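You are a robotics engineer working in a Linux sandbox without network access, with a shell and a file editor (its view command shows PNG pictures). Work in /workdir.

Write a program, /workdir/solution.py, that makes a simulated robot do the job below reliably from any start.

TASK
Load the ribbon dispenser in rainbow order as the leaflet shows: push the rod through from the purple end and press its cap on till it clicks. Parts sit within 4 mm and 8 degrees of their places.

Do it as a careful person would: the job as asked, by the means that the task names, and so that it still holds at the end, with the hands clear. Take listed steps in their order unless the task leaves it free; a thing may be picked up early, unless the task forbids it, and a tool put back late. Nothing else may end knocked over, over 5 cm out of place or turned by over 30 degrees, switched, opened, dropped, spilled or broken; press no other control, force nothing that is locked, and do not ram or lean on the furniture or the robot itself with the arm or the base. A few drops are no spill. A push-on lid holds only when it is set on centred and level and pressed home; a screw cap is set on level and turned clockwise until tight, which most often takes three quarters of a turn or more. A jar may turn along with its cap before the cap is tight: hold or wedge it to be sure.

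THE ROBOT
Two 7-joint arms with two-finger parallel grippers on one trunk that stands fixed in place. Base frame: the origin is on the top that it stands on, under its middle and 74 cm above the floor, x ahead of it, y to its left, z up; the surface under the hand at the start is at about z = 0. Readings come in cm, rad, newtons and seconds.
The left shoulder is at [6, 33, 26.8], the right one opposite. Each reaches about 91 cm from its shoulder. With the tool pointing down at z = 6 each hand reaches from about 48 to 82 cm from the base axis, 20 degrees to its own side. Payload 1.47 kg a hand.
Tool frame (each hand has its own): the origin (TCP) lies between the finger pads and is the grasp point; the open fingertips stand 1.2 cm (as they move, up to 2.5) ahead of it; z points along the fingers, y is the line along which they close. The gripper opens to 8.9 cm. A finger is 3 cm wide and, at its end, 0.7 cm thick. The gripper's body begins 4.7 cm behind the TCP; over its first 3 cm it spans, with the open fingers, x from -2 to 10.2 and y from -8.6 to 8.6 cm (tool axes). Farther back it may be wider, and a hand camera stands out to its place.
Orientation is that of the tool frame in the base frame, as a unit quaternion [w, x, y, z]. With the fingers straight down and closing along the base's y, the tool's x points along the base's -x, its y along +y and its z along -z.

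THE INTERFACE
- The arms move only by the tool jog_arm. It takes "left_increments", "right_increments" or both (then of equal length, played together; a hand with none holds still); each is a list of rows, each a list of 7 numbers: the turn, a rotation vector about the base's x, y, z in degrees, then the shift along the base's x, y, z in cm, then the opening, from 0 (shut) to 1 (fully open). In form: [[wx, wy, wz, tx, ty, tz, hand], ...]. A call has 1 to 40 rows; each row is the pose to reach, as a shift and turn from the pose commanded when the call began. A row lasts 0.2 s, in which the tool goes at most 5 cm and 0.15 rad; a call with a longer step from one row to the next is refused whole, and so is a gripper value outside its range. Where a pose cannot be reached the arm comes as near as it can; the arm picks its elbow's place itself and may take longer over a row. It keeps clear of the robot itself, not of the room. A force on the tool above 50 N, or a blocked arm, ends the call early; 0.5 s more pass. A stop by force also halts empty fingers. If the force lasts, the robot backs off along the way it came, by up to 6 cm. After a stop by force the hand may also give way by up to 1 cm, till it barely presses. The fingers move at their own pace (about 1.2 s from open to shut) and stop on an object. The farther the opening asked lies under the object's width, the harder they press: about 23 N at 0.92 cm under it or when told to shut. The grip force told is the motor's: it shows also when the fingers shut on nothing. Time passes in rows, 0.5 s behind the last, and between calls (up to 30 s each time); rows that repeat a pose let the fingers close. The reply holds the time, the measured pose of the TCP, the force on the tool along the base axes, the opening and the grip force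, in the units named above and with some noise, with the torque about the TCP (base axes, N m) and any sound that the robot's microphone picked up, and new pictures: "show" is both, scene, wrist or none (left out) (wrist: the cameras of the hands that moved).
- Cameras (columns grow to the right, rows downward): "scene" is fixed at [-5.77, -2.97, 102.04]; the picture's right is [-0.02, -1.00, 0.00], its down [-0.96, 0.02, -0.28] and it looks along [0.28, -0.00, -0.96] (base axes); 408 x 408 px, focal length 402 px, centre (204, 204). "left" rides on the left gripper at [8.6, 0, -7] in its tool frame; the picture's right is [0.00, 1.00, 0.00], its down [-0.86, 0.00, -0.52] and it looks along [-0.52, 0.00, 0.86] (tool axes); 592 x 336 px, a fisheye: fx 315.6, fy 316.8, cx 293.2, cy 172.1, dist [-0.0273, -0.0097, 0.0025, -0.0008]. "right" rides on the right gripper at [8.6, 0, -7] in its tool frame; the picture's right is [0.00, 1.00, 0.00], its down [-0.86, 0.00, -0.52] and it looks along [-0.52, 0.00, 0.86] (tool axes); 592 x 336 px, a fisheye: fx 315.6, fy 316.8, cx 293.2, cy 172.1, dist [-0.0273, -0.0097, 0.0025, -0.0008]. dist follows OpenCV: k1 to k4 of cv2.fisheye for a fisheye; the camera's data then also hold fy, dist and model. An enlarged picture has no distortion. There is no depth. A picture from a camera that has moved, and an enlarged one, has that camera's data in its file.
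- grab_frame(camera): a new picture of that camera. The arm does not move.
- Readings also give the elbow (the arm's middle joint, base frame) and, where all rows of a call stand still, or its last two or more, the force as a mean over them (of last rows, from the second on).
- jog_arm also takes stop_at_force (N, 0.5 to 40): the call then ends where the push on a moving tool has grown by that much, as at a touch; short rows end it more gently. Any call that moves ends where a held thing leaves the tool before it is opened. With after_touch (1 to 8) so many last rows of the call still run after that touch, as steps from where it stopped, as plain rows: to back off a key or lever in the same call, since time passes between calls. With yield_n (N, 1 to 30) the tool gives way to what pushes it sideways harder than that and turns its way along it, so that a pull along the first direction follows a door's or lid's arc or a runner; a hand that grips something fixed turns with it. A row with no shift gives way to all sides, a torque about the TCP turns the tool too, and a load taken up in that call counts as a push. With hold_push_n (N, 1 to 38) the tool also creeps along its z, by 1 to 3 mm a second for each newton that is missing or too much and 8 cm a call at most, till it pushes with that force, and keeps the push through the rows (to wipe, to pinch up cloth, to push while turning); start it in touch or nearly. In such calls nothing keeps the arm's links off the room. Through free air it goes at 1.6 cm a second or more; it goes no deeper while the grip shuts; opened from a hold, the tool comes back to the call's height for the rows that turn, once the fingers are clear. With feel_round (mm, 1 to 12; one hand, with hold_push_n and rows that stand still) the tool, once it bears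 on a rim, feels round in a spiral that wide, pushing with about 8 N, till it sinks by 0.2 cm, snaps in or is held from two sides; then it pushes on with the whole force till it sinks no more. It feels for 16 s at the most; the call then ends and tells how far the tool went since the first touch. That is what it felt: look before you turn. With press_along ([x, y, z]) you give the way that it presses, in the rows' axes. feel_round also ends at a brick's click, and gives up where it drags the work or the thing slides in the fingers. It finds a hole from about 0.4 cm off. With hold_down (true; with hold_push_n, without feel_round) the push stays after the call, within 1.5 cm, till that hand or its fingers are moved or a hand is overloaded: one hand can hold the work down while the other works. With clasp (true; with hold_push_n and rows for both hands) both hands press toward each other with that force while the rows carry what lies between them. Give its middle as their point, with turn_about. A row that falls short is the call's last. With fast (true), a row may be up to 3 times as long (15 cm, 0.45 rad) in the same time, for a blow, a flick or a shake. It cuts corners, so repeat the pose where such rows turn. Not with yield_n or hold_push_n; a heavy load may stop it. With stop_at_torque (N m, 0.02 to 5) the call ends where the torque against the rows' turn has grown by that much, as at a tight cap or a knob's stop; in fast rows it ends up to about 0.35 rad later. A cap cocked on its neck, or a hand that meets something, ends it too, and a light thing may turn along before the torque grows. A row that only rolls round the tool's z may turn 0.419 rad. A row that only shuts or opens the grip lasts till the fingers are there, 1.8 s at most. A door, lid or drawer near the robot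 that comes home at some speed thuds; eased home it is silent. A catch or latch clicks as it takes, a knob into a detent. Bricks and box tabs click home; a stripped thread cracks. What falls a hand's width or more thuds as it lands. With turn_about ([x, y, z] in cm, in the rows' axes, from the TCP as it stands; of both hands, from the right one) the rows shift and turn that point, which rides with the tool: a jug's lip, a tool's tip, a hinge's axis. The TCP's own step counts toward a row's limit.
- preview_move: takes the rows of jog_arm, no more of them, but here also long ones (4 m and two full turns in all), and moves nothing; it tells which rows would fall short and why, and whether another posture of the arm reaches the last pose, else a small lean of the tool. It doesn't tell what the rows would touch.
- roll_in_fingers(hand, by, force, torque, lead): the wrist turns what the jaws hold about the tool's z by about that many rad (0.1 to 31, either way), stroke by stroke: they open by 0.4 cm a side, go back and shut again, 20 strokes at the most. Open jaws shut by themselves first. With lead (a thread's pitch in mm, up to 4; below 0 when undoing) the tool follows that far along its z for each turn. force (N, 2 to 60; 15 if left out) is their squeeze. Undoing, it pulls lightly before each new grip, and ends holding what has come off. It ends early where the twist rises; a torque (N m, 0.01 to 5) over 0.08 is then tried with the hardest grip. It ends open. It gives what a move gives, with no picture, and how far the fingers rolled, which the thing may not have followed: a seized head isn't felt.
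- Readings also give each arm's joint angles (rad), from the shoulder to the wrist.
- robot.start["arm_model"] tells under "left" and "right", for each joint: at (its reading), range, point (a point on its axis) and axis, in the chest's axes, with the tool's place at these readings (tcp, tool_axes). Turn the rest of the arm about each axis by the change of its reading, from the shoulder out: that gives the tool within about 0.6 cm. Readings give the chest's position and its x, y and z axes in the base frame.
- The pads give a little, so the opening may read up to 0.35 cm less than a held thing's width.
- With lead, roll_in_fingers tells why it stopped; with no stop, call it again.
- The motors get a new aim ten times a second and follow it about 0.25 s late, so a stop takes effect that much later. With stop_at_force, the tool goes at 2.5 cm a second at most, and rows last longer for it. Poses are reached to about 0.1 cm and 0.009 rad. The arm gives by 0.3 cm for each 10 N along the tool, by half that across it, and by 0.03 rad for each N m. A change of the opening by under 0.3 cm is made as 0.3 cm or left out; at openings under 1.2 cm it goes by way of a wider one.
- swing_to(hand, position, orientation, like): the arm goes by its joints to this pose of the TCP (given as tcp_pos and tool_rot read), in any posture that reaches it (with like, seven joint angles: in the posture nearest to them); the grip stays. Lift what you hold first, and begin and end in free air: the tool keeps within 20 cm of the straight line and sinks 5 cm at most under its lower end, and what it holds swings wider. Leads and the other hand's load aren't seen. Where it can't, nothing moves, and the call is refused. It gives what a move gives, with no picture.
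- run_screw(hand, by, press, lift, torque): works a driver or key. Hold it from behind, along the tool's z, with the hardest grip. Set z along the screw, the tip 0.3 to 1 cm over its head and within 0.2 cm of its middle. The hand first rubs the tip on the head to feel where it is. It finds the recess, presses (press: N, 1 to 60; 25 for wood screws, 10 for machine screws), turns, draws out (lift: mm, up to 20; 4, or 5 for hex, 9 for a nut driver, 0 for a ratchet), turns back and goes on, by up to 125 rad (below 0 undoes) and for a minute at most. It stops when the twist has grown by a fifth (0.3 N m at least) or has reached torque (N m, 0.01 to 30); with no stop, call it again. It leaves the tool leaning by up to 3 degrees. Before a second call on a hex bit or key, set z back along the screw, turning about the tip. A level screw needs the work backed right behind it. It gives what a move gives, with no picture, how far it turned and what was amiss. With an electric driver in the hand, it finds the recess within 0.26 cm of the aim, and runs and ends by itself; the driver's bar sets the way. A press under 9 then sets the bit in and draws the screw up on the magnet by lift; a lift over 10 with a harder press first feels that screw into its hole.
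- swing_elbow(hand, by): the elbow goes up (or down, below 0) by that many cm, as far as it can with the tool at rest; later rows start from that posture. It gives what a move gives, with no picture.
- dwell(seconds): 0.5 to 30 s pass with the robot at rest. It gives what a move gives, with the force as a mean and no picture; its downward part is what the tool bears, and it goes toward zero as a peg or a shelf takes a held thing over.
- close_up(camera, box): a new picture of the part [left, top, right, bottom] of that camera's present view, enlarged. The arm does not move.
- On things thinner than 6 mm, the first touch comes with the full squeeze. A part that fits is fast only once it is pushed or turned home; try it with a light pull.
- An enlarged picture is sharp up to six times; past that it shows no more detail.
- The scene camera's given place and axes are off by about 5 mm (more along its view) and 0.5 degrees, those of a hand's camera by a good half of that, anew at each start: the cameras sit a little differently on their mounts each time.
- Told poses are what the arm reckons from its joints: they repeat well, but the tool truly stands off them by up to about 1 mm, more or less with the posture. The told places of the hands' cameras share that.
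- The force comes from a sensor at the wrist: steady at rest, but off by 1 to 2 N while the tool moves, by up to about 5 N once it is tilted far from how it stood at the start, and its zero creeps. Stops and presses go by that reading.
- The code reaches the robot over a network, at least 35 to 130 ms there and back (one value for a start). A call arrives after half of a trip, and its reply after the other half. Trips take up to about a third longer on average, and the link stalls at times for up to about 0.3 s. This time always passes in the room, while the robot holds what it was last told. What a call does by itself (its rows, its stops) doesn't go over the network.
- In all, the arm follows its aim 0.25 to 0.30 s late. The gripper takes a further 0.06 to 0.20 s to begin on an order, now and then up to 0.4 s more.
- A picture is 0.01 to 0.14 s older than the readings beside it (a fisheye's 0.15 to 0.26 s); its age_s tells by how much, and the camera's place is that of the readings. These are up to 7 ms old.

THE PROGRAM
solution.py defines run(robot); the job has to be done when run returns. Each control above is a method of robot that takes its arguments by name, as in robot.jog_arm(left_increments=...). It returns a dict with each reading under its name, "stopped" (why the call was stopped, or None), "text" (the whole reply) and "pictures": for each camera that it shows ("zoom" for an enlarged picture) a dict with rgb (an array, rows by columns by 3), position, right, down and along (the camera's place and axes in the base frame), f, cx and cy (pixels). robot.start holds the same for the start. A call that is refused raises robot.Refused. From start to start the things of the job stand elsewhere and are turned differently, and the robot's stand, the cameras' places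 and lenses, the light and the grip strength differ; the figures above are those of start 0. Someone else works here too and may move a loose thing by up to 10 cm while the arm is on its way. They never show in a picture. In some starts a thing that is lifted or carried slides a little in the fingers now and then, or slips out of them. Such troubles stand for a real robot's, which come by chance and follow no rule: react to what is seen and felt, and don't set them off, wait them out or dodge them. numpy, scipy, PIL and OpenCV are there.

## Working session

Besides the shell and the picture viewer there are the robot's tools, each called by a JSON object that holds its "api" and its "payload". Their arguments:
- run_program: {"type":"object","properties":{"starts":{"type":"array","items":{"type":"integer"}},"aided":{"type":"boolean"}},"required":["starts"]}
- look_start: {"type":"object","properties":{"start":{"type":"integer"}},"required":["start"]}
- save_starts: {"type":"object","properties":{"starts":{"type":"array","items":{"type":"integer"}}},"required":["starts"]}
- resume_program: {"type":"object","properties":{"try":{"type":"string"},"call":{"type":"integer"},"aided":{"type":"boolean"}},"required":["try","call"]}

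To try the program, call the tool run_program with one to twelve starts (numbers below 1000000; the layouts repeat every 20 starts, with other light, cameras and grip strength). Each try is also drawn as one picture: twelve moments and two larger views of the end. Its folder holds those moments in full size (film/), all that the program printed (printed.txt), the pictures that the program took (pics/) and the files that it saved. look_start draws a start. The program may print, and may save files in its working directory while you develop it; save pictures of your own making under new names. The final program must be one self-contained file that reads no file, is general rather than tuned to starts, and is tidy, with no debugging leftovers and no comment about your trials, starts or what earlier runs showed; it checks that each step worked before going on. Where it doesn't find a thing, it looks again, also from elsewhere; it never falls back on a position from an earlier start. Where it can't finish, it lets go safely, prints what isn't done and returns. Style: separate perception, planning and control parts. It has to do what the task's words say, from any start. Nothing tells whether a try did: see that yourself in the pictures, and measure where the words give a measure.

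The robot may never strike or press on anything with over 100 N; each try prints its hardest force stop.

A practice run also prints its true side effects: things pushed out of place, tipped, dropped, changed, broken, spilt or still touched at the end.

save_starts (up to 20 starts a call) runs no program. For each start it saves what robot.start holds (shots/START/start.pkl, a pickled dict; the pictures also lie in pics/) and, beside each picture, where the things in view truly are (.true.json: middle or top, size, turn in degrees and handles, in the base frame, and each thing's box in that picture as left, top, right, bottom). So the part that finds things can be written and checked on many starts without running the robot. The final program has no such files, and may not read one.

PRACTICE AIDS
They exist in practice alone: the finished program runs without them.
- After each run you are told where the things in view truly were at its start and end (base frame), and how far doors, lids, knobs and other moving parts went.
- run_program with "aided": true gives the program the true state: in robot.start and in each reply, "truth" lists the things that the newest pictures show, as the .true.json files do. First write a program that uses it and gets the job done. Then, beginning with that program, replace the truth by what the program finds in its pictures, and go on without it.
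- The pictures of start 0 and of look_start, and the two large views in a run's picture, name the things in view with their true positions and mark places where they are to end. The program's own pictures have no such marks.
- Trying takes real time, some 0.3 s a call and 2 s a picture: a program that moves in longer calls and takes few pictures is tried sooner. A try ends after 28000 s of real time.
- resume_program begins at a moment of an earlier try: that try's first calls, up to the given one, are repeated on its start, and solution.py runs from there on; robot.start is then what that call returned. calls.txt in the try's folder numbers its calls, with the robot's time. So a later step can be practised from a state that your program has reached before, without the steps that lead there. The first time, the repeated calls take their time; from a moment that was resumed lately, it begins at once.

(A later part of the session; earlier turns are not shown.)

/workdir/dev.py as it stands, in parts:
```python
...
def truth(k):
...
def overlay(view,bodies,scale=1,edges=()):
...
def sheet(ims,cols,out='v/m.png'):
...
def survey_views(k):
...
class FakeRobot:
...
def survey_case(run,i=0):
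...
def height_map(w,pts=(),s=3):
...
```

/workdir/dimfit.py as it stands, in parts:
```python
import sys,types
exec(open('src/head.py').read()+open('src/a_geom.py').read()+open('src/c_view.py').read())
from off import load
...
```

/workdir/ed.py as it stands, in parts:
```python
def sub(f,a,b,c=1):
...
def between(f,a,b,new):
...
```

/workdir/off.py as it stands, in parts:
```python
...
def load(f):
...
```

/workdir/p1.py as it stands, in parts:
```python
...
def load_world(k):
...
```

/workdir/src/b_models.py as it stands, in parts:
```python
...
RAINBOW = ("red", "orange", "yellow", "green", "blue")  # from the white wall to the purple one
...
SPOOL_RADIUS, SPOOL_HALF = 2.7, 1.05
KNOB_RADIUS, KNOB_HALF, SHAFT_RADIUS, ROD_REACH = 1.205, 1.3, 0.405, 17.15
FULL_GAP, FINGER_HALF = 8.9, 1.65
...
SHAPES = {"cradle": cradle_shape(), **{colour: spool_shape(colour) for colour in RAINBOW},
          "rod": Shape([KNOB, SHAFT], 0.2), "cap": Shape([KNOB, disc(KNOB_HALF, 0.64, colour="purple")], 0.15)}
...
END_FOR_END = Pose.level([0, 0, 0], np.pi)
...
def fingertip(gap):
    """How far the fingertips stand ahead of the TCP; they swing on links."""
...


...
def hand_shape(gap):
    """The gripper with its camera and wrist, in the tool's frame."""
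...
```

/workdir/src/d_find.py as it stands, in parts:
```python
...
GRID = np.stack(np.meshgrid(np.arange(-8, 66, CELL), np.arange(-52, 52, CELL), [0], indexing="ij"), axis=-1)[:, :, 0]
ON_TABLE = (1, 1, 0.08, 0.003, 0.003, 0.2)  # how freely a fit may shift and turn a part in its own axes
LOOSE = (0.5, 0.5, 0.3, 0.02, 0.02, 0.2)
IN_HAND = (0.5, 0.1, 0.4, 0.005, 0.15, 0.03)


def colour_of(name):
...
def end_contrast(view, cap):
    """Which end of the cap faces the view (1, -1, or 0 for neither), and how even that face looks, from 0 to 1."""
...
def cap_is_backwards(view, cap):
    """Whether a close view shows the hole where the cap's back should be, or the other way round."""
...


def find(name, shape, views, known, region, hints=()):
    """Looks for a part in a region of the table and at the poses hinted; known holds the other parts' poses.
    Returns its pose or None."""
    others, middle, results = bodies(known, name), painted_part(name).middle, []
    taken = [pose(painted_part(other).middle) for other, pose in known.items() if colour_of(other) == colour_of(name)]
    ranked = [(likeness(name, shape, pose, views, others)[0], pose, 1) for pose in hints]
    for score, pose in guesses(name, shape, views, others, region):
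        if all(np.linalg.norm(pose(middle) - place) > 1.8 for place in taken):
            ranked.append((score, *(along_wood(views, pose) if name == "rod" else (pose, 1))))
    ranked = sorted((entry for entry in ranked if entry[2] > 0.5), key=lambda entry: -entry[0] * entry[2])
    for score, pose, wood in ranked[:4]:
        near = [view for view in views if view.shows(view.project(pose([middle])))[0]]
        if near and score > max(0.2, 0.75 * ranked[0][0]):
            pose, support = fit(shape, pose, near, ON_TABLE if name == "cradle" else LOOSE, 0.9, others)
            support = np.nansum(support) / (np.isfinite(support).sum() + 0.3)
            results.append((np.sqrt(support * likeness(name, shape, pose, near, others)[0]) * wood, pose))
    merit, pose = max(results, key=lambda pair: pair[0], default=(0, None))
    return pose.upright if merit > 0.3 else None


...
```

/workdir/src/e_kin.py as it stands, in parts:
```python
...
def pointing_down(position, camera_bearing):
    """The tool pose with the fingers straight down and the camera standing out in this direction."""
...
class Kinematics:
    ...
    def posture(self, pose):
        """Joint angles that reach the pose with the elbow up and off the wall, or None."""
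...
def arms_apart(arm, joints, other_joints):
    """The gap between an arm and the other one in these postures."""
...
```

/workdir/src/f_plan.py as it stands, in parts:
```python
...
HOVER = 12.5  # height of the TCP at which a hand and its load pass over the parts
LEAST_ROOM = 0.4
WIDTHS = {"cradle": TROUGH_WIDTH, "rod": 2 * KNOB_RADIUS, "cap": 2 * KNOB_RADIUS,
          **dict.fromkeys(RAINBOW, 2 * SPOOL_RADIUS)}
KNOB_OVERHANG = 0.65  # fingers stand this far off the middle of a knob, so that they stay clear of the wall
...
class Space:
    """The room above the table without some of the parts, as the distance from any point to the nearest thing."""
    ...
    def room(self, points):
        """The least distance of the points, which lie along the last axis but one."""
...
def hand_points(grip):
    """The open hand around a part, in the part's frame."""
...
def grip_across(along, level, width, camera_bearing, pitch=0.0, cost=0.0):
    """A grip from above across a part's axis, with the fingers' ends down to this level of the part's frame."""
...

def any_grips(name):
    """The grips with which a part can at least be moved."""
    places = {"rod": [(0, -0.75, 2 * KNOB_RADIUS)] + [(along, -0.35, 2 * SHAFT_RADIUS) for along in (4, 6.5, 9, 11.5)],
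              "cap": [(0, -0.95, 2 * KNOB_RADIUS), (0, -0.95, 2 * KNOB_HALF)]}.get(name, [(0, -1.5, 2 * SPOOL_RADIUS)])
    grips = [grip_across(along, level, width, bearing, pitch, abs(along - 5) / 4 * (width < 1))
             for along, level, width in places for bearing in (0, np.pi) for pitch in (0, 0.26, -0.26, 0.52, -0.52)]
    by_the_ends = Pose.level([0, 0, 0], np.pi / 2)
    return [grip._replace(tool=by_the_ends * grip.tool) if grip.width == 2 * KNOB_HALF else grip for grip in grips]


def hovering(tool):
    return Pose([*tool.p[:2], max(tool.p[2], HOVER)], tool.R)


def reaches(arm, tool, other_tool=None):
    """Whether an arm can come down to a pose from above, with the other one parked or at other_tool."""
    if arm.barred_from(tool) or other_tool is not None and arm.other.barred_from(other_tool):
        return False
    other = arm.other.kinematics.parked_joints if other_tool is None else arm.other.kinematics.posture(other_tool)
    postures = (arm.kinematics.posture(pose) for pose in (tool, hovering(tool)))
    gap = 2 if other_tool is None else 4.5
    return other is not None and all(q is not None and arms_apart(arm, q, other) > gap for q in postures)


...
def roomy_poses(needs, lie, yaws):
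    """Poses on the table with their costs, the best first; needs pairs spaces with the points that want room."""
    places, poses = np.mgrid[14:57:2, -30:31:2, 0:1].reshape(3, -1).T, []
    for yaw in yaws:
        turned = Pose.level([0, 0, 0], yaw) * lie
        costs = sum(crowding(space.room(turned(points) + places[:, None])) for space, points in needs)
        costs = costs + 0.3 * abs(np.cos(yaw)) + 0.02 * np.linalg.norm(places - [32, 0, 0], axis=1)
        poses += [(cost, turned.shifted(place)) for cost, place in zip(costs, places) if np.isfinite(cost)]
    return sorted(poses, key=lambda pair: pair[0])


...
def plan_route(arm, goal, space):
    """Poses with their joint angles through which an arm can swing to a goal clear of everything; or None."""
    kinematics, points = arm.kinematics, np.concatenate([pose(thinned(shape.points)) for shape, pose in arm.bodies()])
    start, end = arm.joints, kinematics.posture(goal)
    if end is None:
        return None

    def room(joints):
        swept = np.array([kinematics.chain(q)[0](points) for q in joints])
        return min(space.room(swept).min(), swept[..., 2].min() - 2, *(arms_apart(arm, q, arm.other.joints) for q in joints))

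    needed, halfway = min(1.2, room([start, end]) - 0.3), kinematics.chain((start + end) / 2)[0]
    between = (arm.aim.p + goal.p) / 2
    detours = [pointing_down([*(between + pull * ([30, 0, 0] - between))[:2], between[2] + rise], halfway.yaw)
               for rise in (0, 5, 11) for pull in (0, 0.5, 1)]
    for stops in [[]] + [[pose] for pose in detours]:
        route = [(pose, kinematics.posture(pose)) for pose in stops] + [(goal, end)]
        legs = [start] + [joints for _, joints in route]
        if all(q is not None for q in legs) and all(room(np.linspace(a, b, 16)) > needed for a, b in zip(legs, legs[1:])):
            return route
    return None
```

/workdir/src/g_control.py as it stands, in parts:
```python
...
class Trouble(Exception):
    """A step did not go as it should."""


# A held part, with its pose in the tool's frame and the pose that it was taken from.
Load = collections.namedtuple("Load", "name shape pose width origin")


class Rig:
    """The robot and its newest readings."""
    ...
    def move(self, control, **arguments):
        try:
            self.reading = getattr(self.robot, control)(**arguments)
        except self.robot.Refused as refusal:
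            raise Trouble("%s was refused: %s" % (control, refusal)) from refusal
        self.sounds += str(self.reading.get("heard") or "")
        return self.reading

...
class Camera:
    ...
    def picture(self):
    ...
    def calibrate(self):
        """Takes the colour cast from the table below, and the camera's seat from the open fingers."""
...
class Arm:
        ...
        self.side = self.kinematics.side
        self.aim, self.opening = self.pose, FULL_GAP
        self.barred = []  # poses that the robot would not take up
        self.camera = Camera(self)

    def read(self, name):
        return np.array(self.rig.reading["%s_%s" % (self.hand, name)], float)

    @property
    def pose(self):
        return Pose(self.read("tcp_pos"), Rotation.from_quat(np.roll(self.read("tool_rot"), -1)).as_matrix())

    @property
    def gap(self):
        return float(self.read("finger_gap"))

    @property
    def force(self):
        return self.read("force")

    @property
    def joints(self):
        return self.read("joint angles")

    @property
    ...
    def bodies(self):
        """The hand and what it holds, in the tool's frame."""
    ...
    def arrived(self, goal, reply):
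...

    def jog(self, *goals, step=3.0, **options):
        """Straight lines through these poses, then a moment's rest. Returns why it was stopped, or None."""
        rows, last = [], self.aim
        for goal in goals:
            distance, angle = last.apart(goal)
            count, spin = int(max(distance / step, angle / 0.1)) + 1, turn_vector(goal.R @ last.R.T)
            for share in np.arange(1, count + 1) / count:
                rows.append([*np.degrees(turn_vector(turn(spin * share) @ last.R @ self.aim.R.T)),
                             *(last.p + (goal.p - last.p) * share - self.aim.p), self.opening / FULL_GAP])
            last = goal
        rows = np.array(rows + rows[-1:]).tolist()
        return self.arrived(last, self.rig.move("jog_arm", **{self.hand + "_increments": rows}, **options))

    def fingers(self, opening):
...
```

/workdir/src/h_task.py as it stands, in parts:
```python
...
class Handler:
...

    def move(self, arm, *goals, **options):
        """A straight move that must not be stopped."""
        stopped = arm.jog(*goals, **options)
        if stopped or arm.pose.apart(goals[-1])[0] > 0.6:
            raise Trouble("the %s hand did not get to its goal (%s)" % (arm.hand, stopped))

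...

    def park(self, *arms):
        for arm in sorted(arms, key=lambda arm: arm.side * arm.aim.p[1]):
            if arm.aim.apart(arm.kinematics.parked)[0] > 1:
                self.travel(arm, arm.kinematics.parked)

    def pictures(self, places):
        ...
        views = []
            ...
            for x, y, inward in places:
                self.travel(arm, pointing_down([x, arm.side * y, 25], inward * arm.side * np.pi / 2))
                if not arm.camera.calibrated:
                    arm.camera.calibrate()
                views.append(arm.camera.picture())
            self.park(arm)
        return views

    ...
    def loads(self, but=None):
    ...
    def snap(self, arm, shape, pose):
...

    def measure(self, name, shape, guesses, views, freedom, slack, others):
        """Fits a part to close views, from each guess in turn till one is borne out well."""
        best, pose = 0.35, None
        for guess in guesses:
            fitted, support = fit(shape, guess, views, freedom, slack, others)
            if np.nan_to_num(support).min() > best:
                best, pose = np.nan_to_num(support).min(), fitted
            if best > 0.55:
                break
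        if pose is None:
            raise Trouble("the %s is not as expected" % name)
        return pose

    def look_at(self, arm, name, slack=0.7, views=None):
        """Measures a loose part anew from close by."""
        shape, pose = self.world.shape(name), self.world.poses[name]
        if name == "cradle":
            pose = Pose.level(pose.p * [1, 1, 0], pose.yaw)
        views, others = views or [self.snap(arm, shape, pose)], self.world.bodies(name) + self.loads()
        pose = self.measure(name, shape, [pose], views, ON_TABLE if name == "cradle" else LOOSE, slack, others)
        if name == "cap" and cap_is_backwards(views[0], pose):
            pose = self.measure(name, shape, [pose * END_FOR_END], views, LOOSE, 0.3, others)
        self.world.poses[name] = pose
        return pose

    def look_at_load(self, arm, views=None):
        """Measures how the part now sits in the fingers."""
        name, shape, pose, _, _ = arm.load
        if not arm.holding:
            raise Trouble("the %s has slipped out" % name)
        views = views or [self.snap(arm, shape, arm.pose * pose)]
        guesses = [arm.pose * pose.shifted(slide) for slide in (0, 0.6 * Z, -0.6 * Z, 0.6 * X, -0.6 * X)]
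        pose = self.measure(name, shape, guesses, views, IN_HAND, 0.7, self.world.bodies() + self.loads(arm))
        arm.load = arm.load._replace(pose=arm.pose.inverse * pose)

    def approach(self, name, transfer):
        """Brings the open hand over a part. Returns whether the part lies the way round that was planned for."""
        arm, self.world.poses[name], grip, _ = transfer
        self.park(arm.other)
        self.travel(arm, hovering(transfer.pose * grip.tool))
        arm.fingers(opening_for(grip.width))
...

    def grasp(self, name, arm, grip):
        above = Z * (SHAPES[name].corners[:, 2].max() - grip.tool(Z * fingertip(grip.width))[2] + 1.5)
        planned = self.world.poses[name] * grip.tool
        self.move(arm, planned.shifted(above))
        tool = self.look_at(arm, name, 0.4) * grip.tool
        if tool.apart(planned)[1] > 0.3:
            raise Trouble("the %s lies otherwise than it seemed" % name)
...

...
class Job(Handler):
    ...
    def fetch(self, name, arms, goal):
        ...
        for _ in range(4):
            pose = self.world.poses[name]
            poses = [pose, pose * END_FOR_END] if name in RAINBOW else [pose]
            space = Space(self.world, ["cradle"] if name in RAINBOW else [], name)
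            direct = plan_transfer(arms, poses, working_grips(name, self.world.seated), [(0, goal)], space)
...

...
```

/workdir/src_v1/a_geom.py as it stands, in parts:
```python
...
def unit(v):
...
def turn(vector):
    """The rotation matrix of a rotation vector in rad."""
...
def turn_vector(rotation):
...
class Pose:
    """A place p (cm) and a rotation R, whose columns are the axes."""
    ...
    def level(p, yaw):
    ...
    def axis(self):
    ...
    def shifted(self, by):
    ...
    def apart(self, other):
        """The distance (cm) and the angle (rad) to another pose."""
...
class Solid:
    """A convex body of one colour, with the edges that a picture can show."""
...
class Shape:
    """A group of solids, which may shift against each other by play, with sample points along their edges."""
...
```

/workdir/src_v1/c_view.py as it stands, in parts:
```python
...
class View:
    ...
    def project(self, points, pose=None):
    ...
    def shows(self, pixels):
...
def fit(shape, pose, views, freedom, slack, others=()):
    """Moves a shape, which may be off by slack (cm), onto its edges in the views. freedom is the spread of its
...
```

```bash
cd /workdir && cat runs/021_start0/printed.txt | tail -8; ls runs/021_start0; cat > p3.py <<'EOF'
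exec(open('p1.py').read().split("if __name__")[0])
k=9; rig=Rig(FakeRobot(k)); w=load_world(k); print(w.poses['cap'])
sp=Space(w,taking='cap'); pose=w.poses['cap']
for g in any_grips('cap'):
    hand=hand_points(g); tool=pose*g.tool
    o=[]
    for arm in rig.arms:
        q=[arm.kinematics.posture(p) for p in (tool,hovering(tool))]
        o.append([None if x is None else round(arms_apart(arm,x,arm.other.kinematics.parked_joints),1) for x in q])
    print('w%.1f z%s x%s room %.1f low %.2f'%(g.width,tool.R[:,2].round(2),tool.R[:,0].round(1),sp.room(pose(hand)),pose(hand)[:,2].min()),o)
EOF
python3 p3.py
```

```text
#225 Trouble: the cradle is not as expected.
#304 The dispenser is loaded.
calls.txt
film
film.png
fit000.pkl
fit000_cradle.jpg
fit001.pkl
fit001_cradle.jpg
fit002.pkl
fit002_cradle.jpg
fit003.pkl
fit003_cradle.jpg
fit004.pkl
fit004_cradle.jpg
fit005.pkl
fit005_red.jpg
fit006.pkl
fit006_red.jpg
fit007.pkl
fit007_red.jpg
fit008.pkl
fit008_cradle.jpg
fit009.pkl
fit009_red.jpg
fit010.pkl
fit010_cradle.jpg
fit011.pkl
fit011_cradle.jpg
fit012.pkl
fit012_red.jpg
fit013.pkl
fit013_blue.jpg
fit014.pkl
fit014_blue.jpg
fit015.pkl
fit015_blue.jpg
fit016.pkl
fit016_cradle.jpg
fit017.pkl
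fit017_blue.jpg
fit018.pkl
fit018_cradle.jpg
fit019.pkl
fit019_cradle.jpg
fit020.pkl
fit020_blue.jpg
fit021.pkl
fit021_orange.jpg
fit022.pkl
fit022_orange.jpg
fit023.pkl
fit023_orange.jpg
fit024.pkl
fit024_cradle.jpg
fit025.pkl
fit025_orange.jpg
fit026.pkl
fit026_orange.jpg
fit027.pkl
fit027_orange.jpg
fit028.pkl
fit028_cradle.jpg
fit029.pkl
fit029_cradle.jpg
fit030.pkl
fit030_orange.jpg
fit031.pkl
fit031_green.jpg
fit032.pkl
fit032_green.jpg
fit033.pkl
fit033_green.jpg
fit034.pkl
fit034_cradle.jpg
fit035.pkl
fit035_green.jpg
fit036.pkl
fit036_cradle.jpg
fit037.pkl
fit037_cradle.jpg
fit038.pkl
fit038_green.jpg
fit039.pkl
fit039_yellow.jpg
fit040.pkl
fit040_yellow.jpg
fit041.pkl
fit041_yellow.jpg
fit042.pkl
fit042_cradle.jpg
fit043.pkl
fit043_yellow.jpg
fit044.pkl
fit044_cradle.jpg
fit045.pkl
fit045_cradle.jpg
fit046.pkl
fit046_yellow.jpg
fit047.pkl
fit047_rod.jpg
fit048.pkl
fit048_rod.jpg
fit049.pkl
fit049_rod.jpg
fit050.pkl
fit050_rod.jpg
fit051.pkl
fit051_cradle.jpg
fit052.pkl
fit052_cradle.jpg
fit053_cradle.jpg
fit054.pkl
fit054_rod.jpg
fit055_rod.jpg
fit056.pkl
fit056_cradle.jpg
fit057.pkl
fit057_cradle.jpg
fit058.pkl
fit058_cap.jpg
fit059.pkl
fit059_cap.jpg
fit060.pkl
fit060_cap.jpg
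fit061.pkl
fit061_cap.jpg
fit062.pkl
fit062_cap.jpg
fit063.pkl
fit063_cradle.jpg
fit064.pkl
fit064_cradle.jpg
fit065.pkl
fit065_cap.jpg
fit066.pkl
fit066_cradle.jpg
fit067.pkl
fit067_cap.jpg
fit068.pkl
fit068_cradle.jpg
fit069.pkl
fit069_rod.jpg
log.txt
pics
printed.txt
solution.py
survey032.pkl
survey253.pkl
[13.80 24.80 1.20] heading -107.0 slope 0.0
w2.4 z[ 0.  0. -1.] x[-0.3 -1.   0. ] room -0.3 low 0.37 [[None, None], [np.float64(-1.4), np.float64(-1.4)]]
w2.4 z[ 0.08  0.25 -0.97] x[-0.3 -0.9 -0.3] room -0.3 low 0.37 [[None, None], [np.float64(0.1), np.float64(0.1)]]
w2.4 z[-0.08 -0.25 -0.97] x[-0.3 -0.9  0.3] room -0.3 low 0.37 [[None, None], [np.float64(-2.5), np.float64(-2.6)]]
w2.4 z[ 0.15  0.48 -0.87] x[-0.3 -0.8 -0.5] room -0.3 low 0.36 [[None, None], [np.float64(1.5), np.float64(1.6)]]
w2.4 z[-0.15 -0.48 -0.87] x[-0.3 -0.8  0.5] room -0.3 low 0.36 [[None, None], [None, None]]
w2.4 z[ 0.  0. -1.] x[0.3 1.  0. ] room -0.3 low 0.37 [[None, None], [np.float64(-1.4), np.float64(-1.4)]]
w2.4 z[ 0.08  0.25 -0.97] x[0.3 0.9 0.3] room -0.3 low 0.37 [[None, None], [np.float64(0.1), np.float64(0.1)]]
w2.4 z[-0.08 -0.25 -0.97] x[ 0.3  0.9 -0.3] room -0.3 low 0.37 [[None, None], [np.float64(-2.5), np.float64(-2.5)]]
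w2.4 z[ 0.15  0.48 -0.87] x[0.3 0.8 0.5] room -0.2 low 0.36 [[None, None], [np.float64(1.5), np.float64(1.6)]]
w2.4 z[-0.15 -0.48 -0.87] x[ 0.3  0.8 -0.5] room -0.3 low 0.36 [[None, None], [None, None]]
w2.6 z[ 0.  0. -1.] x[ 1.  -0.3  0. ] room -0.3 low 0.39 [[None, None], [np.float64(-0.5), np.float64(-0.5)]]
w2.6 z[-0.25  0.08 -0.97] x[ 0.9 -0.3 -0.3] room -0.3 low 0.38 [[None, np.float64(44.6)], [np.float64(2.3), np.float64(2.4)]]
w2.6 z[ 0.25 -0.08 -0.97] x[ 0.9 -0.3  0.3] room -0.3 low 0.38 [[None, None], [np.float64(-3.3), np.float64(-3.3)]]
w2.6 z[-0.48  0.15 -0.87] x[ 0.8 -0.3 -0.5] room -0.2 low 0.37 [[np.float64(44.4), np.float64(44.4)], [np.float64(4.2), np.float64(3.9)]]
w2.6 z[ 0.48 -0.15 -0.87] x[ 0.8 -0.3  0.5] room -0.3 low 0.37 [[None, None], [np.float64(-5.2), np.float64(-5.2)]]
w2.6 z[ 0.  0. -1.] x[-1.   0.3  0. ] room -0.3 low 0.39 [[None, None], [np.float64(-3.1), np.float64(-3.1)]]
w2.6 z[-0.25  0.08 -0.97] x[-0.9  0.3  0.3] room -0.3 low 0.38 [[None, None], [np.float64(-1.3), np.float64(-1.4)]]
w2.6 z[ 0.25 -0.08 -0.97] x[-0.9  0.3 -0.3] room -0.3 low 0.38 [[None, None], [np.float64(-3.4), np.float64(-3.3)]]
w2.6 z[-0.48  0.15 -0.87] x[-0.8  0.3  0.5] room -0.2 low 0.37 [[None, None], [np.float64(1.3), np.float64(1.3)]]
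w2.6 z[ 0.48 -0.15 -0.87] x[-0.8  0.3 -0.5] room -0.3 low 0.37 [[None, None], [np.float64(-5.2), np.float64(-5.2)]]
```

```bash
cd /workdir && cat > p4.py <<'EOF'
exec(open('p1.py').read().split("if __name__")[0])
rig,w,V=survey_case('021_start9',-1)
g=any_grips('cap')[13]; pose=w.poses['cap']; print(pose)
sp=Space(w,taking='cap'); P=pose(hand_points(g)); d=np.array([sp.room(p[None,None])[0] for p in P]); print(P[d<0.4].round(1)[:20])
ims=[height_map(w,[P[d<0.4]],s=3)]
for v in V[:2]:
    ims.append(overlay(v,[(Shape([Solid([(6+r*np.cos(a),33+r*np.sin(a),z) for a in np.arange(24)*np.pi/12 for r,z in ((8.2,0),(8.2,1.5))])]),Pose()),(Shape([Solid([(6+r*np.cos(a),33+r*np.sin(a),z) for a in np.arange(24)*np.pi/12 for r,z in ((6,1.5),(6,20))])]),Pose())]))
ims.append(np.array(Image.open('shots/9/pics/000_scene.png').convert('RGB')))
sheet(ims,2)
EOF
python3 p4.py
```

```text
[13.88 24.92 1.26] heading 75.0 slope 0.2
[[13.8 30.   8.1]
 [13.5 29.1  8.1]
 [10.7 31.4  6.2]
 [11.6 31.1  6.7]
 [12.5 30.9  7.3]
 [13.4 30.6  7.8]
 [10.1 31.   5.9]
 [ 9.8 30.1  5.9]
 [ 9.6 29.1  5.9]
 [ 9.3 28.2  5.9]
 [ 9.1 27.2  5.9]
 [ 8.8 26.3  5.9]
 [ 8.6 25.3  5.9]
 [ 9.9 31.5  6.4]
 [ 9.4 31.7  7.3]
 [ 8.9 31.8  8.3]
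 [ 6.7 24.8  8.7]
 [ 7.  25.7  8.7]
 [ 7.2 26.7  8.7]
 [ 7.5 27.6  8.7]]
```

View /workdir/v/m.png

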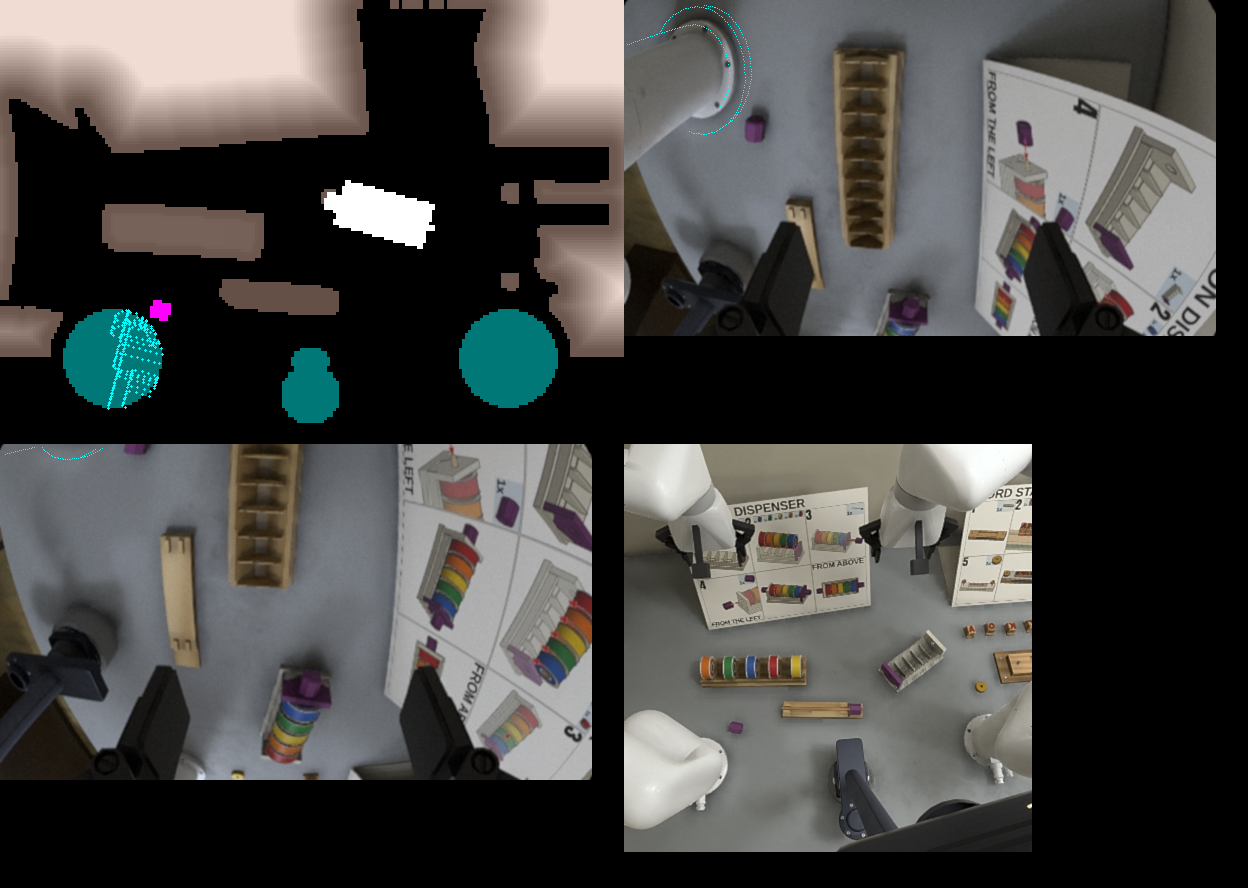

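```bash
cd /workdir && cat > p4.py <<'EOF'
exec(open('p1.py').read().split("if __name__")[0])
rig,w,V=survey_case('021_start9',-1)
pose=w.poses['cap']; sp=Space(w,taking='cap')
for tw in (-0.5,-0.25,0):
  for pitch in (0,0.15,0.26,0.35,0.43):
    for bearing in (0,np.pi):
        g=grip_across(0,-0.95,2.6,bearing,pitch*(1 if bearing else -1)); 
        for sgn in (1,-1):
            g=grip_across(0,-0.95,2.6,bearing,pitch*sgn); g=g._replace(tool=Pose.level([0,0,0],np.pi/2+tw)*g.tool)
            tool=pose*g.tool
            if tool.R[0,0]<0 or tool.R[0,2]>0.01: continue
            P=pose(hand_points(g)); base=np.hypot(P[:,0]-6,P[:,1]-33).min()
            far=P[np.hypot(P[:,0]-6,P[:,1]-33)>12]
            o=[]
            for arm in rig.arms:
                q=[arm.kinematics.posture(p) for p in (tool,hovering(tool))]
                o.append([None if x is None else float(round(arms_apart(arm,x,arm.other.kinematics.parked_joints),1)) for x in q])
            print(tw,pitch,'x%s base %.1f room %.1f far %.1f'%(tool.R[:,0].round(2),base,sp.room(P),sp.room(far)),o)
EOF
python3 p4.py; cat runs/024_start8/printed.txt | head -40; cat /tmp/probe.py | tail -30
```

```text
-0.5 0 x[ 0.72 -0.69 -0.  ] base 5.7 room -0.3 far 3.7 [[None, None], [-0.7, -0.6]]
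-0.5 0 x[ 0.72 -0.69 -0.  ] base 5.7 room -0.3 far 3.7 [[None, None], [-0.7, -0.6]]
-0.5 0.15 x[ 0.72 -0.68 -0.15] base 7.3 room -0.2 far 3.7 [[None, 44.3], [1.2, 1.3]]
-0.5 0.26 x[ 0.7  -0.67 -0.26] base 8.5 room 0.2 far 2.7 [[None, 43.4], [2.6, 2.6]]
-0.5 0.35 x[ 0.68 -0.65 -0.34] base 9.5 room 1.1 far 1.6 [[None, 42.5], [3.7, 3.6]]
-0.5 0.43 x[ 0.66 -0.63 -0.42] base 10.0 room 0.7 far 0.7 [[43.3, 41.7], [4.3, 3.8]]
-0.25 0 x[ 0.87 -0.49 -0.  ] base 5.2 room -0.2 far 3.8 [[None, None], [-0.6, -0.6]]
-0.25 0 x[ 0.87 -0.49 -0.  ] base 5.2 room -0.2 far 3.8 [[None, None], [-0.6, -0.6]]
-0.25 0.15 x[ 0.86 -0.48 -0.15] base 6.8 room -0.2 far 3.7 [[None, 44.8], [1.2, 1.2]]
-0.25 0.26 x[ 0.84 -0.47 -0.26] base 8.0 room -0.1 far 2.7 [[None, 44.2], [2.5, 2.5]]
-0.25 0.35 x[ 0.82 -0.46 -0.34] base 9.0 room 0.8 far 1.6 [[None, 43.7], [3.6, 3.6]]
-0.25 0.43 x[ 0.79 -0.44 -0.42] base 9.4 room 0.7 far 0.7 [[44.1, 44.1], [4.3, 3.8]]
0 0 x[ 0.97 -0.26 -0.  ] base 4.1 room -0.3 far 3.7 [[None, None], [-0.5, -0.5]]
0 0 x[ 0.97 -0.26 -0.  ] base 4.1 room -0.3 far 3.7 [[None, None], [-0.5, -0.5]]
0 0.15 x[ 0.96 -0.26 -0.15] base 5.7 room -0.3 far 3.7 [[None, None], [1.1, 1.2]]
0 0.26 x[ 0.93 -0.25 -0.26] base 6.9 room -0.2 far 2.7 [[None, 44.7], [2.3, 2.3]]
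0 0.35 x[ 0.91 -0.24 -0.34] base 7.9 room -0.2 far 1.7 [[None, 44.7], [3.0, 2.9]]
0 0.43 x[ 0.88 -0.23 -0.42] base 8.8 room 0.6 far 0.7 [[44.6, 44.6], [3.5, 3.5]]
own 0.0 0.5 the arm would meet the robot's body [15.4 27.6  6.4] axis dist 7.8 [3.  1.2 0.3]
own 0.0 0.8 the arm would meet the robot's body [14.6 28.   6. ] axis dist 7.3 [2.9 1.2 0.6]
own 1.6 0.5 the arm would meet the robot's body [17.1 26.8  7.2] axis dist 7.8 [3.  1.1 2. ]
own -1.6 0.5 the arm would meet the robot's body [17.1 26.8  7.2] axis dist 7.8 [ 3.   1.1 -1.1]
own -1.6 0.8 the arm would meet the robot's body [15.4 27.6  6.4] axis dist 6.6 [ 2.8  1.2 -1. ]
import re
def run(robot):
    job=Job(robot); rig=job.rig; L,R=rig.left,rig.right
    job.park(L,R); sp=Space(job.world); pts=hand_shape(8.9).points
    def rows(arm,goals):
        return [[*np.degrees(turn_vector(g.R@arm.aim.R.T)),*(g.p-arm.aim.p),1.0] for g in goals]
    def probe(arm,start,end,R_,tag):
        goals=[Pose(p,R_) for p in np.linspace(start,end,30)]
        r=robot.preview_move(**{arm.hand+'_increments':np.array(rows(arm,goals)).tolist()})
        m=re.search(r'\(row (\d+): ([^;]*)',r['text'])
        if not m: print(tag,'free'); return
        g=goals[int(m.group(1))-1]; q=arm.kinematics.posture(g)
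        print(tag,m.group(2)[:40],g.p.round(1),'axis dist %.1f'%np.linalg.norm(g(pts)[:,:2]-[6,33],axis=1).min(),None if q is None else q.round(1)[[3,5,6]])
    job.park(R)
    for bearing,tilt in ((0,0.5),(0,0.8),(np.pi/2,0.5),(-np.pi/2,0.5),(-np.pi/2,0.8)):
        job.travel(L,pointing_down([32,20,14],bearing))
        Rt=turn(Z*-0.6)@turn(Y*tilt)@turn(Z*0.6)@L.aim.R
        job.move(L,Pose(L.aim.p,Rt))
        probe(L,L.aim.p,[8,31,3],Rt,'own %.1f %.1f'%(bearing,tilt))
```

```bash
cd /workdir && cp -r src src_v2 && cat > /tmp/e1.py <<'EOF'
import sys; sys.path.insert(0,'/workdir')
from ed import *
# geometry
sub('src/a_geom.py','''    @property
    def upright(self):
        """Rolled about its x so that its z points up as far as it can."""
        return self * Pose(R=turn(X * np.arctan2(-self.R[2, 1], self.R[2, 2])))
''','''    @property
    def on_end(self):
        return abs(self.axis[2]) > 0.9

    @property
    def upright(self):
        """Rolled about its x so that its z points up as far as it can."""
        return self if self.on_end else self * Pose(R=turn(X * np.arctan2(-self.R[2, 1], self.R[2, 2])))
''')
# freedoms
sub('src/d_find.py','''ON_TABLE = (1, 1, 0.08, 0.003, 0.003, 0.2)  # how freely a fit may shift and turn a part in its own axes
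LOOSE = (0.5, 0.5, 0.3, 0.02, 0.02, 0.2)
IN_HAND = (0.5, 0.1, 0.4, 0.005, 0.15, 0.03)

''','''# How freely a fit may shift and turn a part: in the table's axes, or in the tool's.
ON_TABLE = ((1, 1, 0.08), (0.003, 0.003, 0.2))
LOOSE = ((0.5, 0.5, 0.3), (0.02, 0.02, 0.2))
IN_HAND = ((0.5, 0.1, 0.4), (0.005, 0.15, 0.03))


def freedom_of(spreads, pose):
    """The same in the part's own axes."""
    return np.sqrt(np.square(spreads) @ np.square(pose.R)).ravel()

''')
sub('src/d_find.py','''fit(shape, pose, near, ON_TABLE if name == "cradle" else LOOSE, 0.9, others)''','''fit(shape, pose, near, freedom_of(ON_TABLE if name == "cradle" else LOOSE, pose), 0.9, others)''')
# control
sub('src/g_control.py','''    """A step did not go as it should."""

''','''    """A step did not go as it should."""


class NoWay(Trouble):
    """An arm cannot get to a pose."""

''')
sub('src/g_control.py','raise Trouble("%s was refused','raise NoWay("%s was refused')
between('src/h_task.py','    def move(self, arm, *goals','    def park(','''    def move(self, arm, goal, **options):
        """A straight move that must not be stopped."""
        stopped = arm.jog(goal, **options)
        if stopped:
            raise Trouble("the %s hand was %s" % (arm.hand, stopped))
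        if arm.pose.apart(goal)[0] > 0.6:
            arm.aim = arm.pose
            arm.barred.append(goal)
            raise NoWay("the %s hand falls short of its goal" % arm.hand)

    def swing(self, arm, goal):
        route = plan_route(arm, goal, Space(self.world))
        if route is None:
            raise NoWay("the %s hand has no free way" % arm.hand)
        for pose, joints in route:
            stopped = arm.swing(pose, joints)
            if stopped:
                raise Trouble("the %s hand was %s" % (arm.hand, stopped))

    def travel(self, arm, goal):
        """Up from between the parts, and over them to a pose; tight places are left and entered in a straight line."""
        if arm.aim.p[2] < HOVER - 0.5:
            self.move(arm, hovering(arm.aim))
        try:
            self.swing(arm, goal)
        except NoWay:
            arm.barred.append(goal)
            self.move(arm, more_in_the_open(arm.aim))
            self.swing(arm, more_in_the_open(goal))
            arm.barred.pop()
        self.move(arm, goal)

''')
sub('src/h_task.py','''                self.travel(arm, pointing_down([x, arm.side * y, 25], inward * arm.side * np.pi / 2))
                if not arm.camera.calibrated:
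                    arm.camera.calibrate()
                views.append(arm.camera.picture())
''','''                with contextlib.suppress(NoWay):
                    self.travel(arm, pointing_down([x, arm.side * y, 25], inward * arm.side * np.pi / 2))
                if not arm.camera.calibrated:
                    arm.camera.calibrate()
                views.append(arm.camera.picture())
''')
between('src/h_task.py','    def measure(','    def approach(','''    def measure(self, name, shape, guesses, views, freedom, slack, others):
        """Fits a part to close views, from each guess in turn till one is borne out well. Returns the pose and how
        well the worst view bears it out."""
        best, pose = 0.35, None
        for guess in guesses:
            fitted, support = fit(shape, guess, views, freedom, slack, others)
            if np.nan_to_num(support).min() > best:
                best, pose = np.nan_to_num(support).min(), fitted
            if best > 0.55:
                break
        if pose is None:
            raise Trouble("the %s is not as expected" % name)
        return pose, best

    def look_at(self, arm, name, slack=0.7, views=None):
        """Measures a loose part anew from close by."""
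        shape, pose = self.world.shape(name), self.world.poses[name]
        if name == "cradle":
            pose = Pose.level(pose.p * [1, 1, 0], pose.yaw)
        views, others = views or [self.snap(arm, shape, pose)], self.world.bodies(name) + self.loads()
        guesses = [pose * Pose(shift) for shift in (0 * X, 0.5 * X, -0.5 * X, 0.6 * Y, -0.6 * Y)]
        freedom = freedom_of(ON_TABLE if name == "cradle" else LOOSE, pose)
        pose, _ = self.measure(name, shape, guesses, views, freedom, slack, others)
        if name == "cap" and cap_is_backwards(views[0], pose):
            pose, _ = self.measure(name, shape, [pose * END_FOR_END], views, freedom, 0.3, others)
        self.world.poses[name] = pose
        return pose

    def look_at_load(self, arm, views=None):
        """Measures how the part now sits in the fingers. Returns how sure that is."""
        name, shape, pose, _, _ = arm.load
        if not arm.holding:
            raise Trouble("the %s has slipped out" % name)
        views, others = views or [self.snap(arm, shape, arm.pose * pose)], self.world.bodies() + self.loads(arm)
        guesses = [arm.pose * pose.shifted(slide) for slide in (0, 0.6 * Z, -0.6 * Z, 0.6 * X, -0.6 * X)]
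        pose, support = self.measure(name, shape, guesses, views, freedom_of(IN_HAND, pose), 0.7, others)
        arm.load = arm.load._replace(pose=arm.pose.inverse * pose)
        return support

''')
sub('src/h_task.py','''        above = Z * (SHAPES[name].corners[:, 2].max() - grip.tool(Z * fingertip(grip.width))[2] + 1.5)
        planned = self.world.poses[name] * grip.tool
''','''        planned = self.world.poses[name] * grip.tool
        top = self.world.poses[name](self.world.shape(name).corners)[:, 2].max()
        above = Z * (top + 1.5 - planned(hand_shape(grip.width).corners)[:, 2].min())
''')
sub('src/h_task.py','''            pose = self.world.poses[name]
            poses = [pose, pose * END_FOR_END] if name in RAINBOW else [pose]
''','''            poses = alike_poses(name, self.world.poses[name])
''')
# planning
between('src/f_plan.py','def any_grips(','def hovering(','''def any_grips(name):
    """The grips with which a part can at least be moved, or tipped over if it stands on end."""
    places = {"rod": [(0, -0.75, 2 * KNOB_RADIUS)] + [(along, -0.35, 2 * SHAFT_RADIUS) for along in (4, 6.5, 9, 11.5)],
              "cap": [(0, -0.95, 2 * KNOB_RADIUS), (0, -0.95, 2 * KNOB_HALF)]}.get(name, [(0, -1.5, 2 * SPOOL_RADIUS)])
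    grips = [grip_across(along, level, width, bearing, pitch, abs(along - 5) / 4 * (width < 1))
             for along, level, width in places for bearing in (0, np.pi) for pitch in np.radians(np.arange(-30, 31, 5))]
    if name != "rod":
        along, level = (0.3, -0.95) if name == "cap" else (0.55, -1.9)
        grips += [grip_across(side * along, level, WIDTHS[name], bearing, side * 0.61) for side, bearing in ((1, 0), (-1, np.pi))]
    by_the_ends = Pose.level([0, 0, 0], np.pi / 2)
    return [grip._replace(tool=by_the_ends * grip.tool) if grip.width == 2 * KNOB_HALF else grip for grip in grips]


def alike_poses(name, pose):
    """The poses that a part may be taken to have, as it is alike all round or end for end."""
    if pose.on_end:
        return [pose * Pose(R=turn(X * roll)) for roll in np.arange(8) * np.pi / 4]
    return [pose, pose * END_FOR_END] if name in RAINBOW else [pose]


''')
sub('src/f_plan.py','''def reaches(arm''','''def more_in_the_open(tool):
    inward = MIDDLE - tool.p * [1, 1, 0]
    return tool.shifted(inward * 5 / max(np.linalg.norm(inward), 5) + Z * 2 * (tool.p[2] < 25))


def reaches(arm''')
sub('src/f_plan.py','''LEAST_ROOM = 0.4
''','''LEAST_ROOM = 0.4
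MIDDLE = np.array([32.0, 0, 0])  # of the table that both arms reach
''')
sub('src/f_plan.py','places - [32, 0, 0]','places - MIDDLE')
sub('src/f_plan.py','pull * ([30, 0, 0] - between)','pull * (MIDDLE - between)')
sub('src/g_control.py','''    def jog(self, *goals, step=3.0, **options):
        """Straight lines through these poses, then a moment's rest. Returns why it was stopped, or None."""
        rows, last = [], self.aim
        for goal in goals:
            distance, angle = last.apart(goal)
            count, spin = int(max(distance / step, angle / 0.1)) + 1, turn_vector(goal.R @ last.R.T)
            for share in np.arange(1, count + 1) / count:
                rows.append([*np.degrees(turn_vector(turn(spin * share) @ last.R @ self.aim.R.T)),
                             *(last.p + (goal.p - last.p) * share - self.aim.p), self.opening / FULL_GAP])
            last = goal
        rows = np.array(rows + rows[-1:]).tolist()
        return self.arrived(last, self.rig.move("jog_arm", **{self.hand + "_increments": rows}, **options))
''','''    def jog(self, goal, step=3.0, **options):
        """A straight line to a pose, then a moment's rest. Returns why it was stopped, or None."""
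        distance, angle = self.aim.apart(goal)
        count = min(int(max(distance / step, angle / 0.1)) + 1, 39)
        change = np.r_[np.degrees(turn_vector(goal.R @ self.aim.R.T)), goal.p - self.aim.p]
        rows = [[*(change * min(row / count, 1)).tolist(), self.opening / FULL_GAP] for row in range(1, count + 2)]
        return self.arrived(goal, self.rig.move("jog_arm", **{self.hand + "_increments": rows}, **options))
''')
EOF
python3 /tmp/e1.py && ./mk.sh t_debug.py && cat > q3.py <<'EOF'
exec(open('dev.py').read())
for k in range(20):
    g=[f for f in sorted(glob.glob('runs/*_start%d/survey*.pkl'%k)) if int(f.split('/')[1][:3])>=21]
    V=survey_case(g[0].split('/')[1])[2] if g else survey_views(k)
    P,T=truth(k); W=pickle.load(open('v/world%d.pkl'%k,'rb'))[0]; c=Pose(*W['cap'])
    if c.axis@P['cap'].axis<0: c=c*END_FOR_END
    o=[]
    for v in V:
        if v.shows(v.project(c([[0,0,0]])))[0]>0.5:
            e,x=end_contrast(v,c); o.append('%+d cos%.2f d%.0f %.2f'%(e,abs(c.axis@unit(v.pose.p-c.p)),np.linalg.norm(v.pose.p-c.p),x))
    print(k,'%.0f'%np.degrees(c.yaw),' | '.join(o))
EOF
python3 q3.py
```

```text
0 -89 -1 cos0.71 d44 0.79 | -1 cos0.47 d35 0.77 | +0 cos0.07 d31 1.00 | +1 cos0.82 d54 0.48 | +1 cos0.68 d42 0.42 | +1 cos0.44 d34 0.63
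1 -82 -1 cos0.46 d39 0.74 | +0 cos0.06 d34 1.00 | +1 cos0.86 d64 0.65 | +1 cos0.73 d48 0.60
2 -108 +0 cos0.21 d32 1.00 | +1 cos0.84 d61 0.51 | +1 cos0.75 d49 0.81
3 -77 -1 cos0.52 d40 0.78 | +0 cos0.04 d33 1.00 | +1 cos0.85 d59 0.57 | +1 cos0.71 d44 0.53
4 -86 -1 cos0.44 d36 0.77 | +0 cos0.03 d31 1.00 | +1 cos0.82 d54 0.46 | +1 cos0.69 d44 0.44
5 -92 -1 cos0.69 d44 0.80 | -1 cos0.30 d33 0.68 | +1 cos0.80 d54 0.57 | +1 cos0.58 d40 0.66
6 -76 -1 cos0.33 d38 0.73 | +1 cos0.88 d66 0.44 | +1 cos0.78 d50 0.43
7 -97 -1 cos0.60 d38 0.83 | +0 cos0.24 d32 1.00 | +1 cos0.85 d61 0.63 | +1 cos0.77 d49 0.60 | +1 cos0.60 d39 0.61
8 -79 -1 cos0.38 d34 0.83 | +1 cos0.81 d56 0.48 | +1 cos0.72 d45 0.36
9 -106 -1 cos0.46 d39 0.76 | +1 cos0.70 d59 0.58
10 -84 -1 cos0.38 d37 0.75 | +1 cos0.76 d50 0.42
11 -62 -1 cos0.46 d38 0.83 | +0 cos0.00 d32 1.00 | +1 cos0.78 d61 0.62 | +1 cos0.66 d45 0.61
12 -64 +0 cos0.08 d40 1.00 | +1 cos0.60 d40 0.57 | +1 cos0.33 d37 0.54
13 -100 -1 cos0.57 d39 0.77 | +0 cos0.21 d33 1.00 | +1 cos0.80 d65 0.44 | +1 cos0.72 d52 0.43 | +1 cos0.54 d43 0.60
14 -69 -1 cos0.58 d44 0.79 | -1 cos0.35 d35 0.79 | +0 cos0.06 d32 1.00 | +1 cos0.82 d56 0.95 | +1 cos0.70 d44 0.26 | +1 cos0.52 d36 0.61
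15 -119 -1 cos0.34 d33 0.80 | +1 cos0.76 d57 0.68 | +1 cos0.64 d46 0.59
16 -58 -1 cos0.63 d53 0.70 | -1 cos0.53 d42 0.81 | -1 cos0.25 d34 0.78 | +1 cos0.69 d45 0.46 | +1 cos0.47 d35 0.63 | +0 cos0.20 d31 1.00
17 -55 +0 cos0.20 d43 1.00 | +0 cos0.05 d36 1.00 | +1 cos0.83 d64 0.59 | +1 cos0.68 d43 0.49
18 -66 -1 cos0.59 d50 0.83 | -1 cos0.43 d39 0.78 | +0 cos0.08 d34 1.00 | +1 cos0.78 d50 0.47 | +1 cos0.62 d40 0.48 | +1 cos0.38 d34 0.77
19 -65 -1 cos0.31 d37 0.73 | +0 cos0.02 d32 1.00 | +1 cos0.78 d53 0.52 | +1 cos0.69 d43 0.52
```

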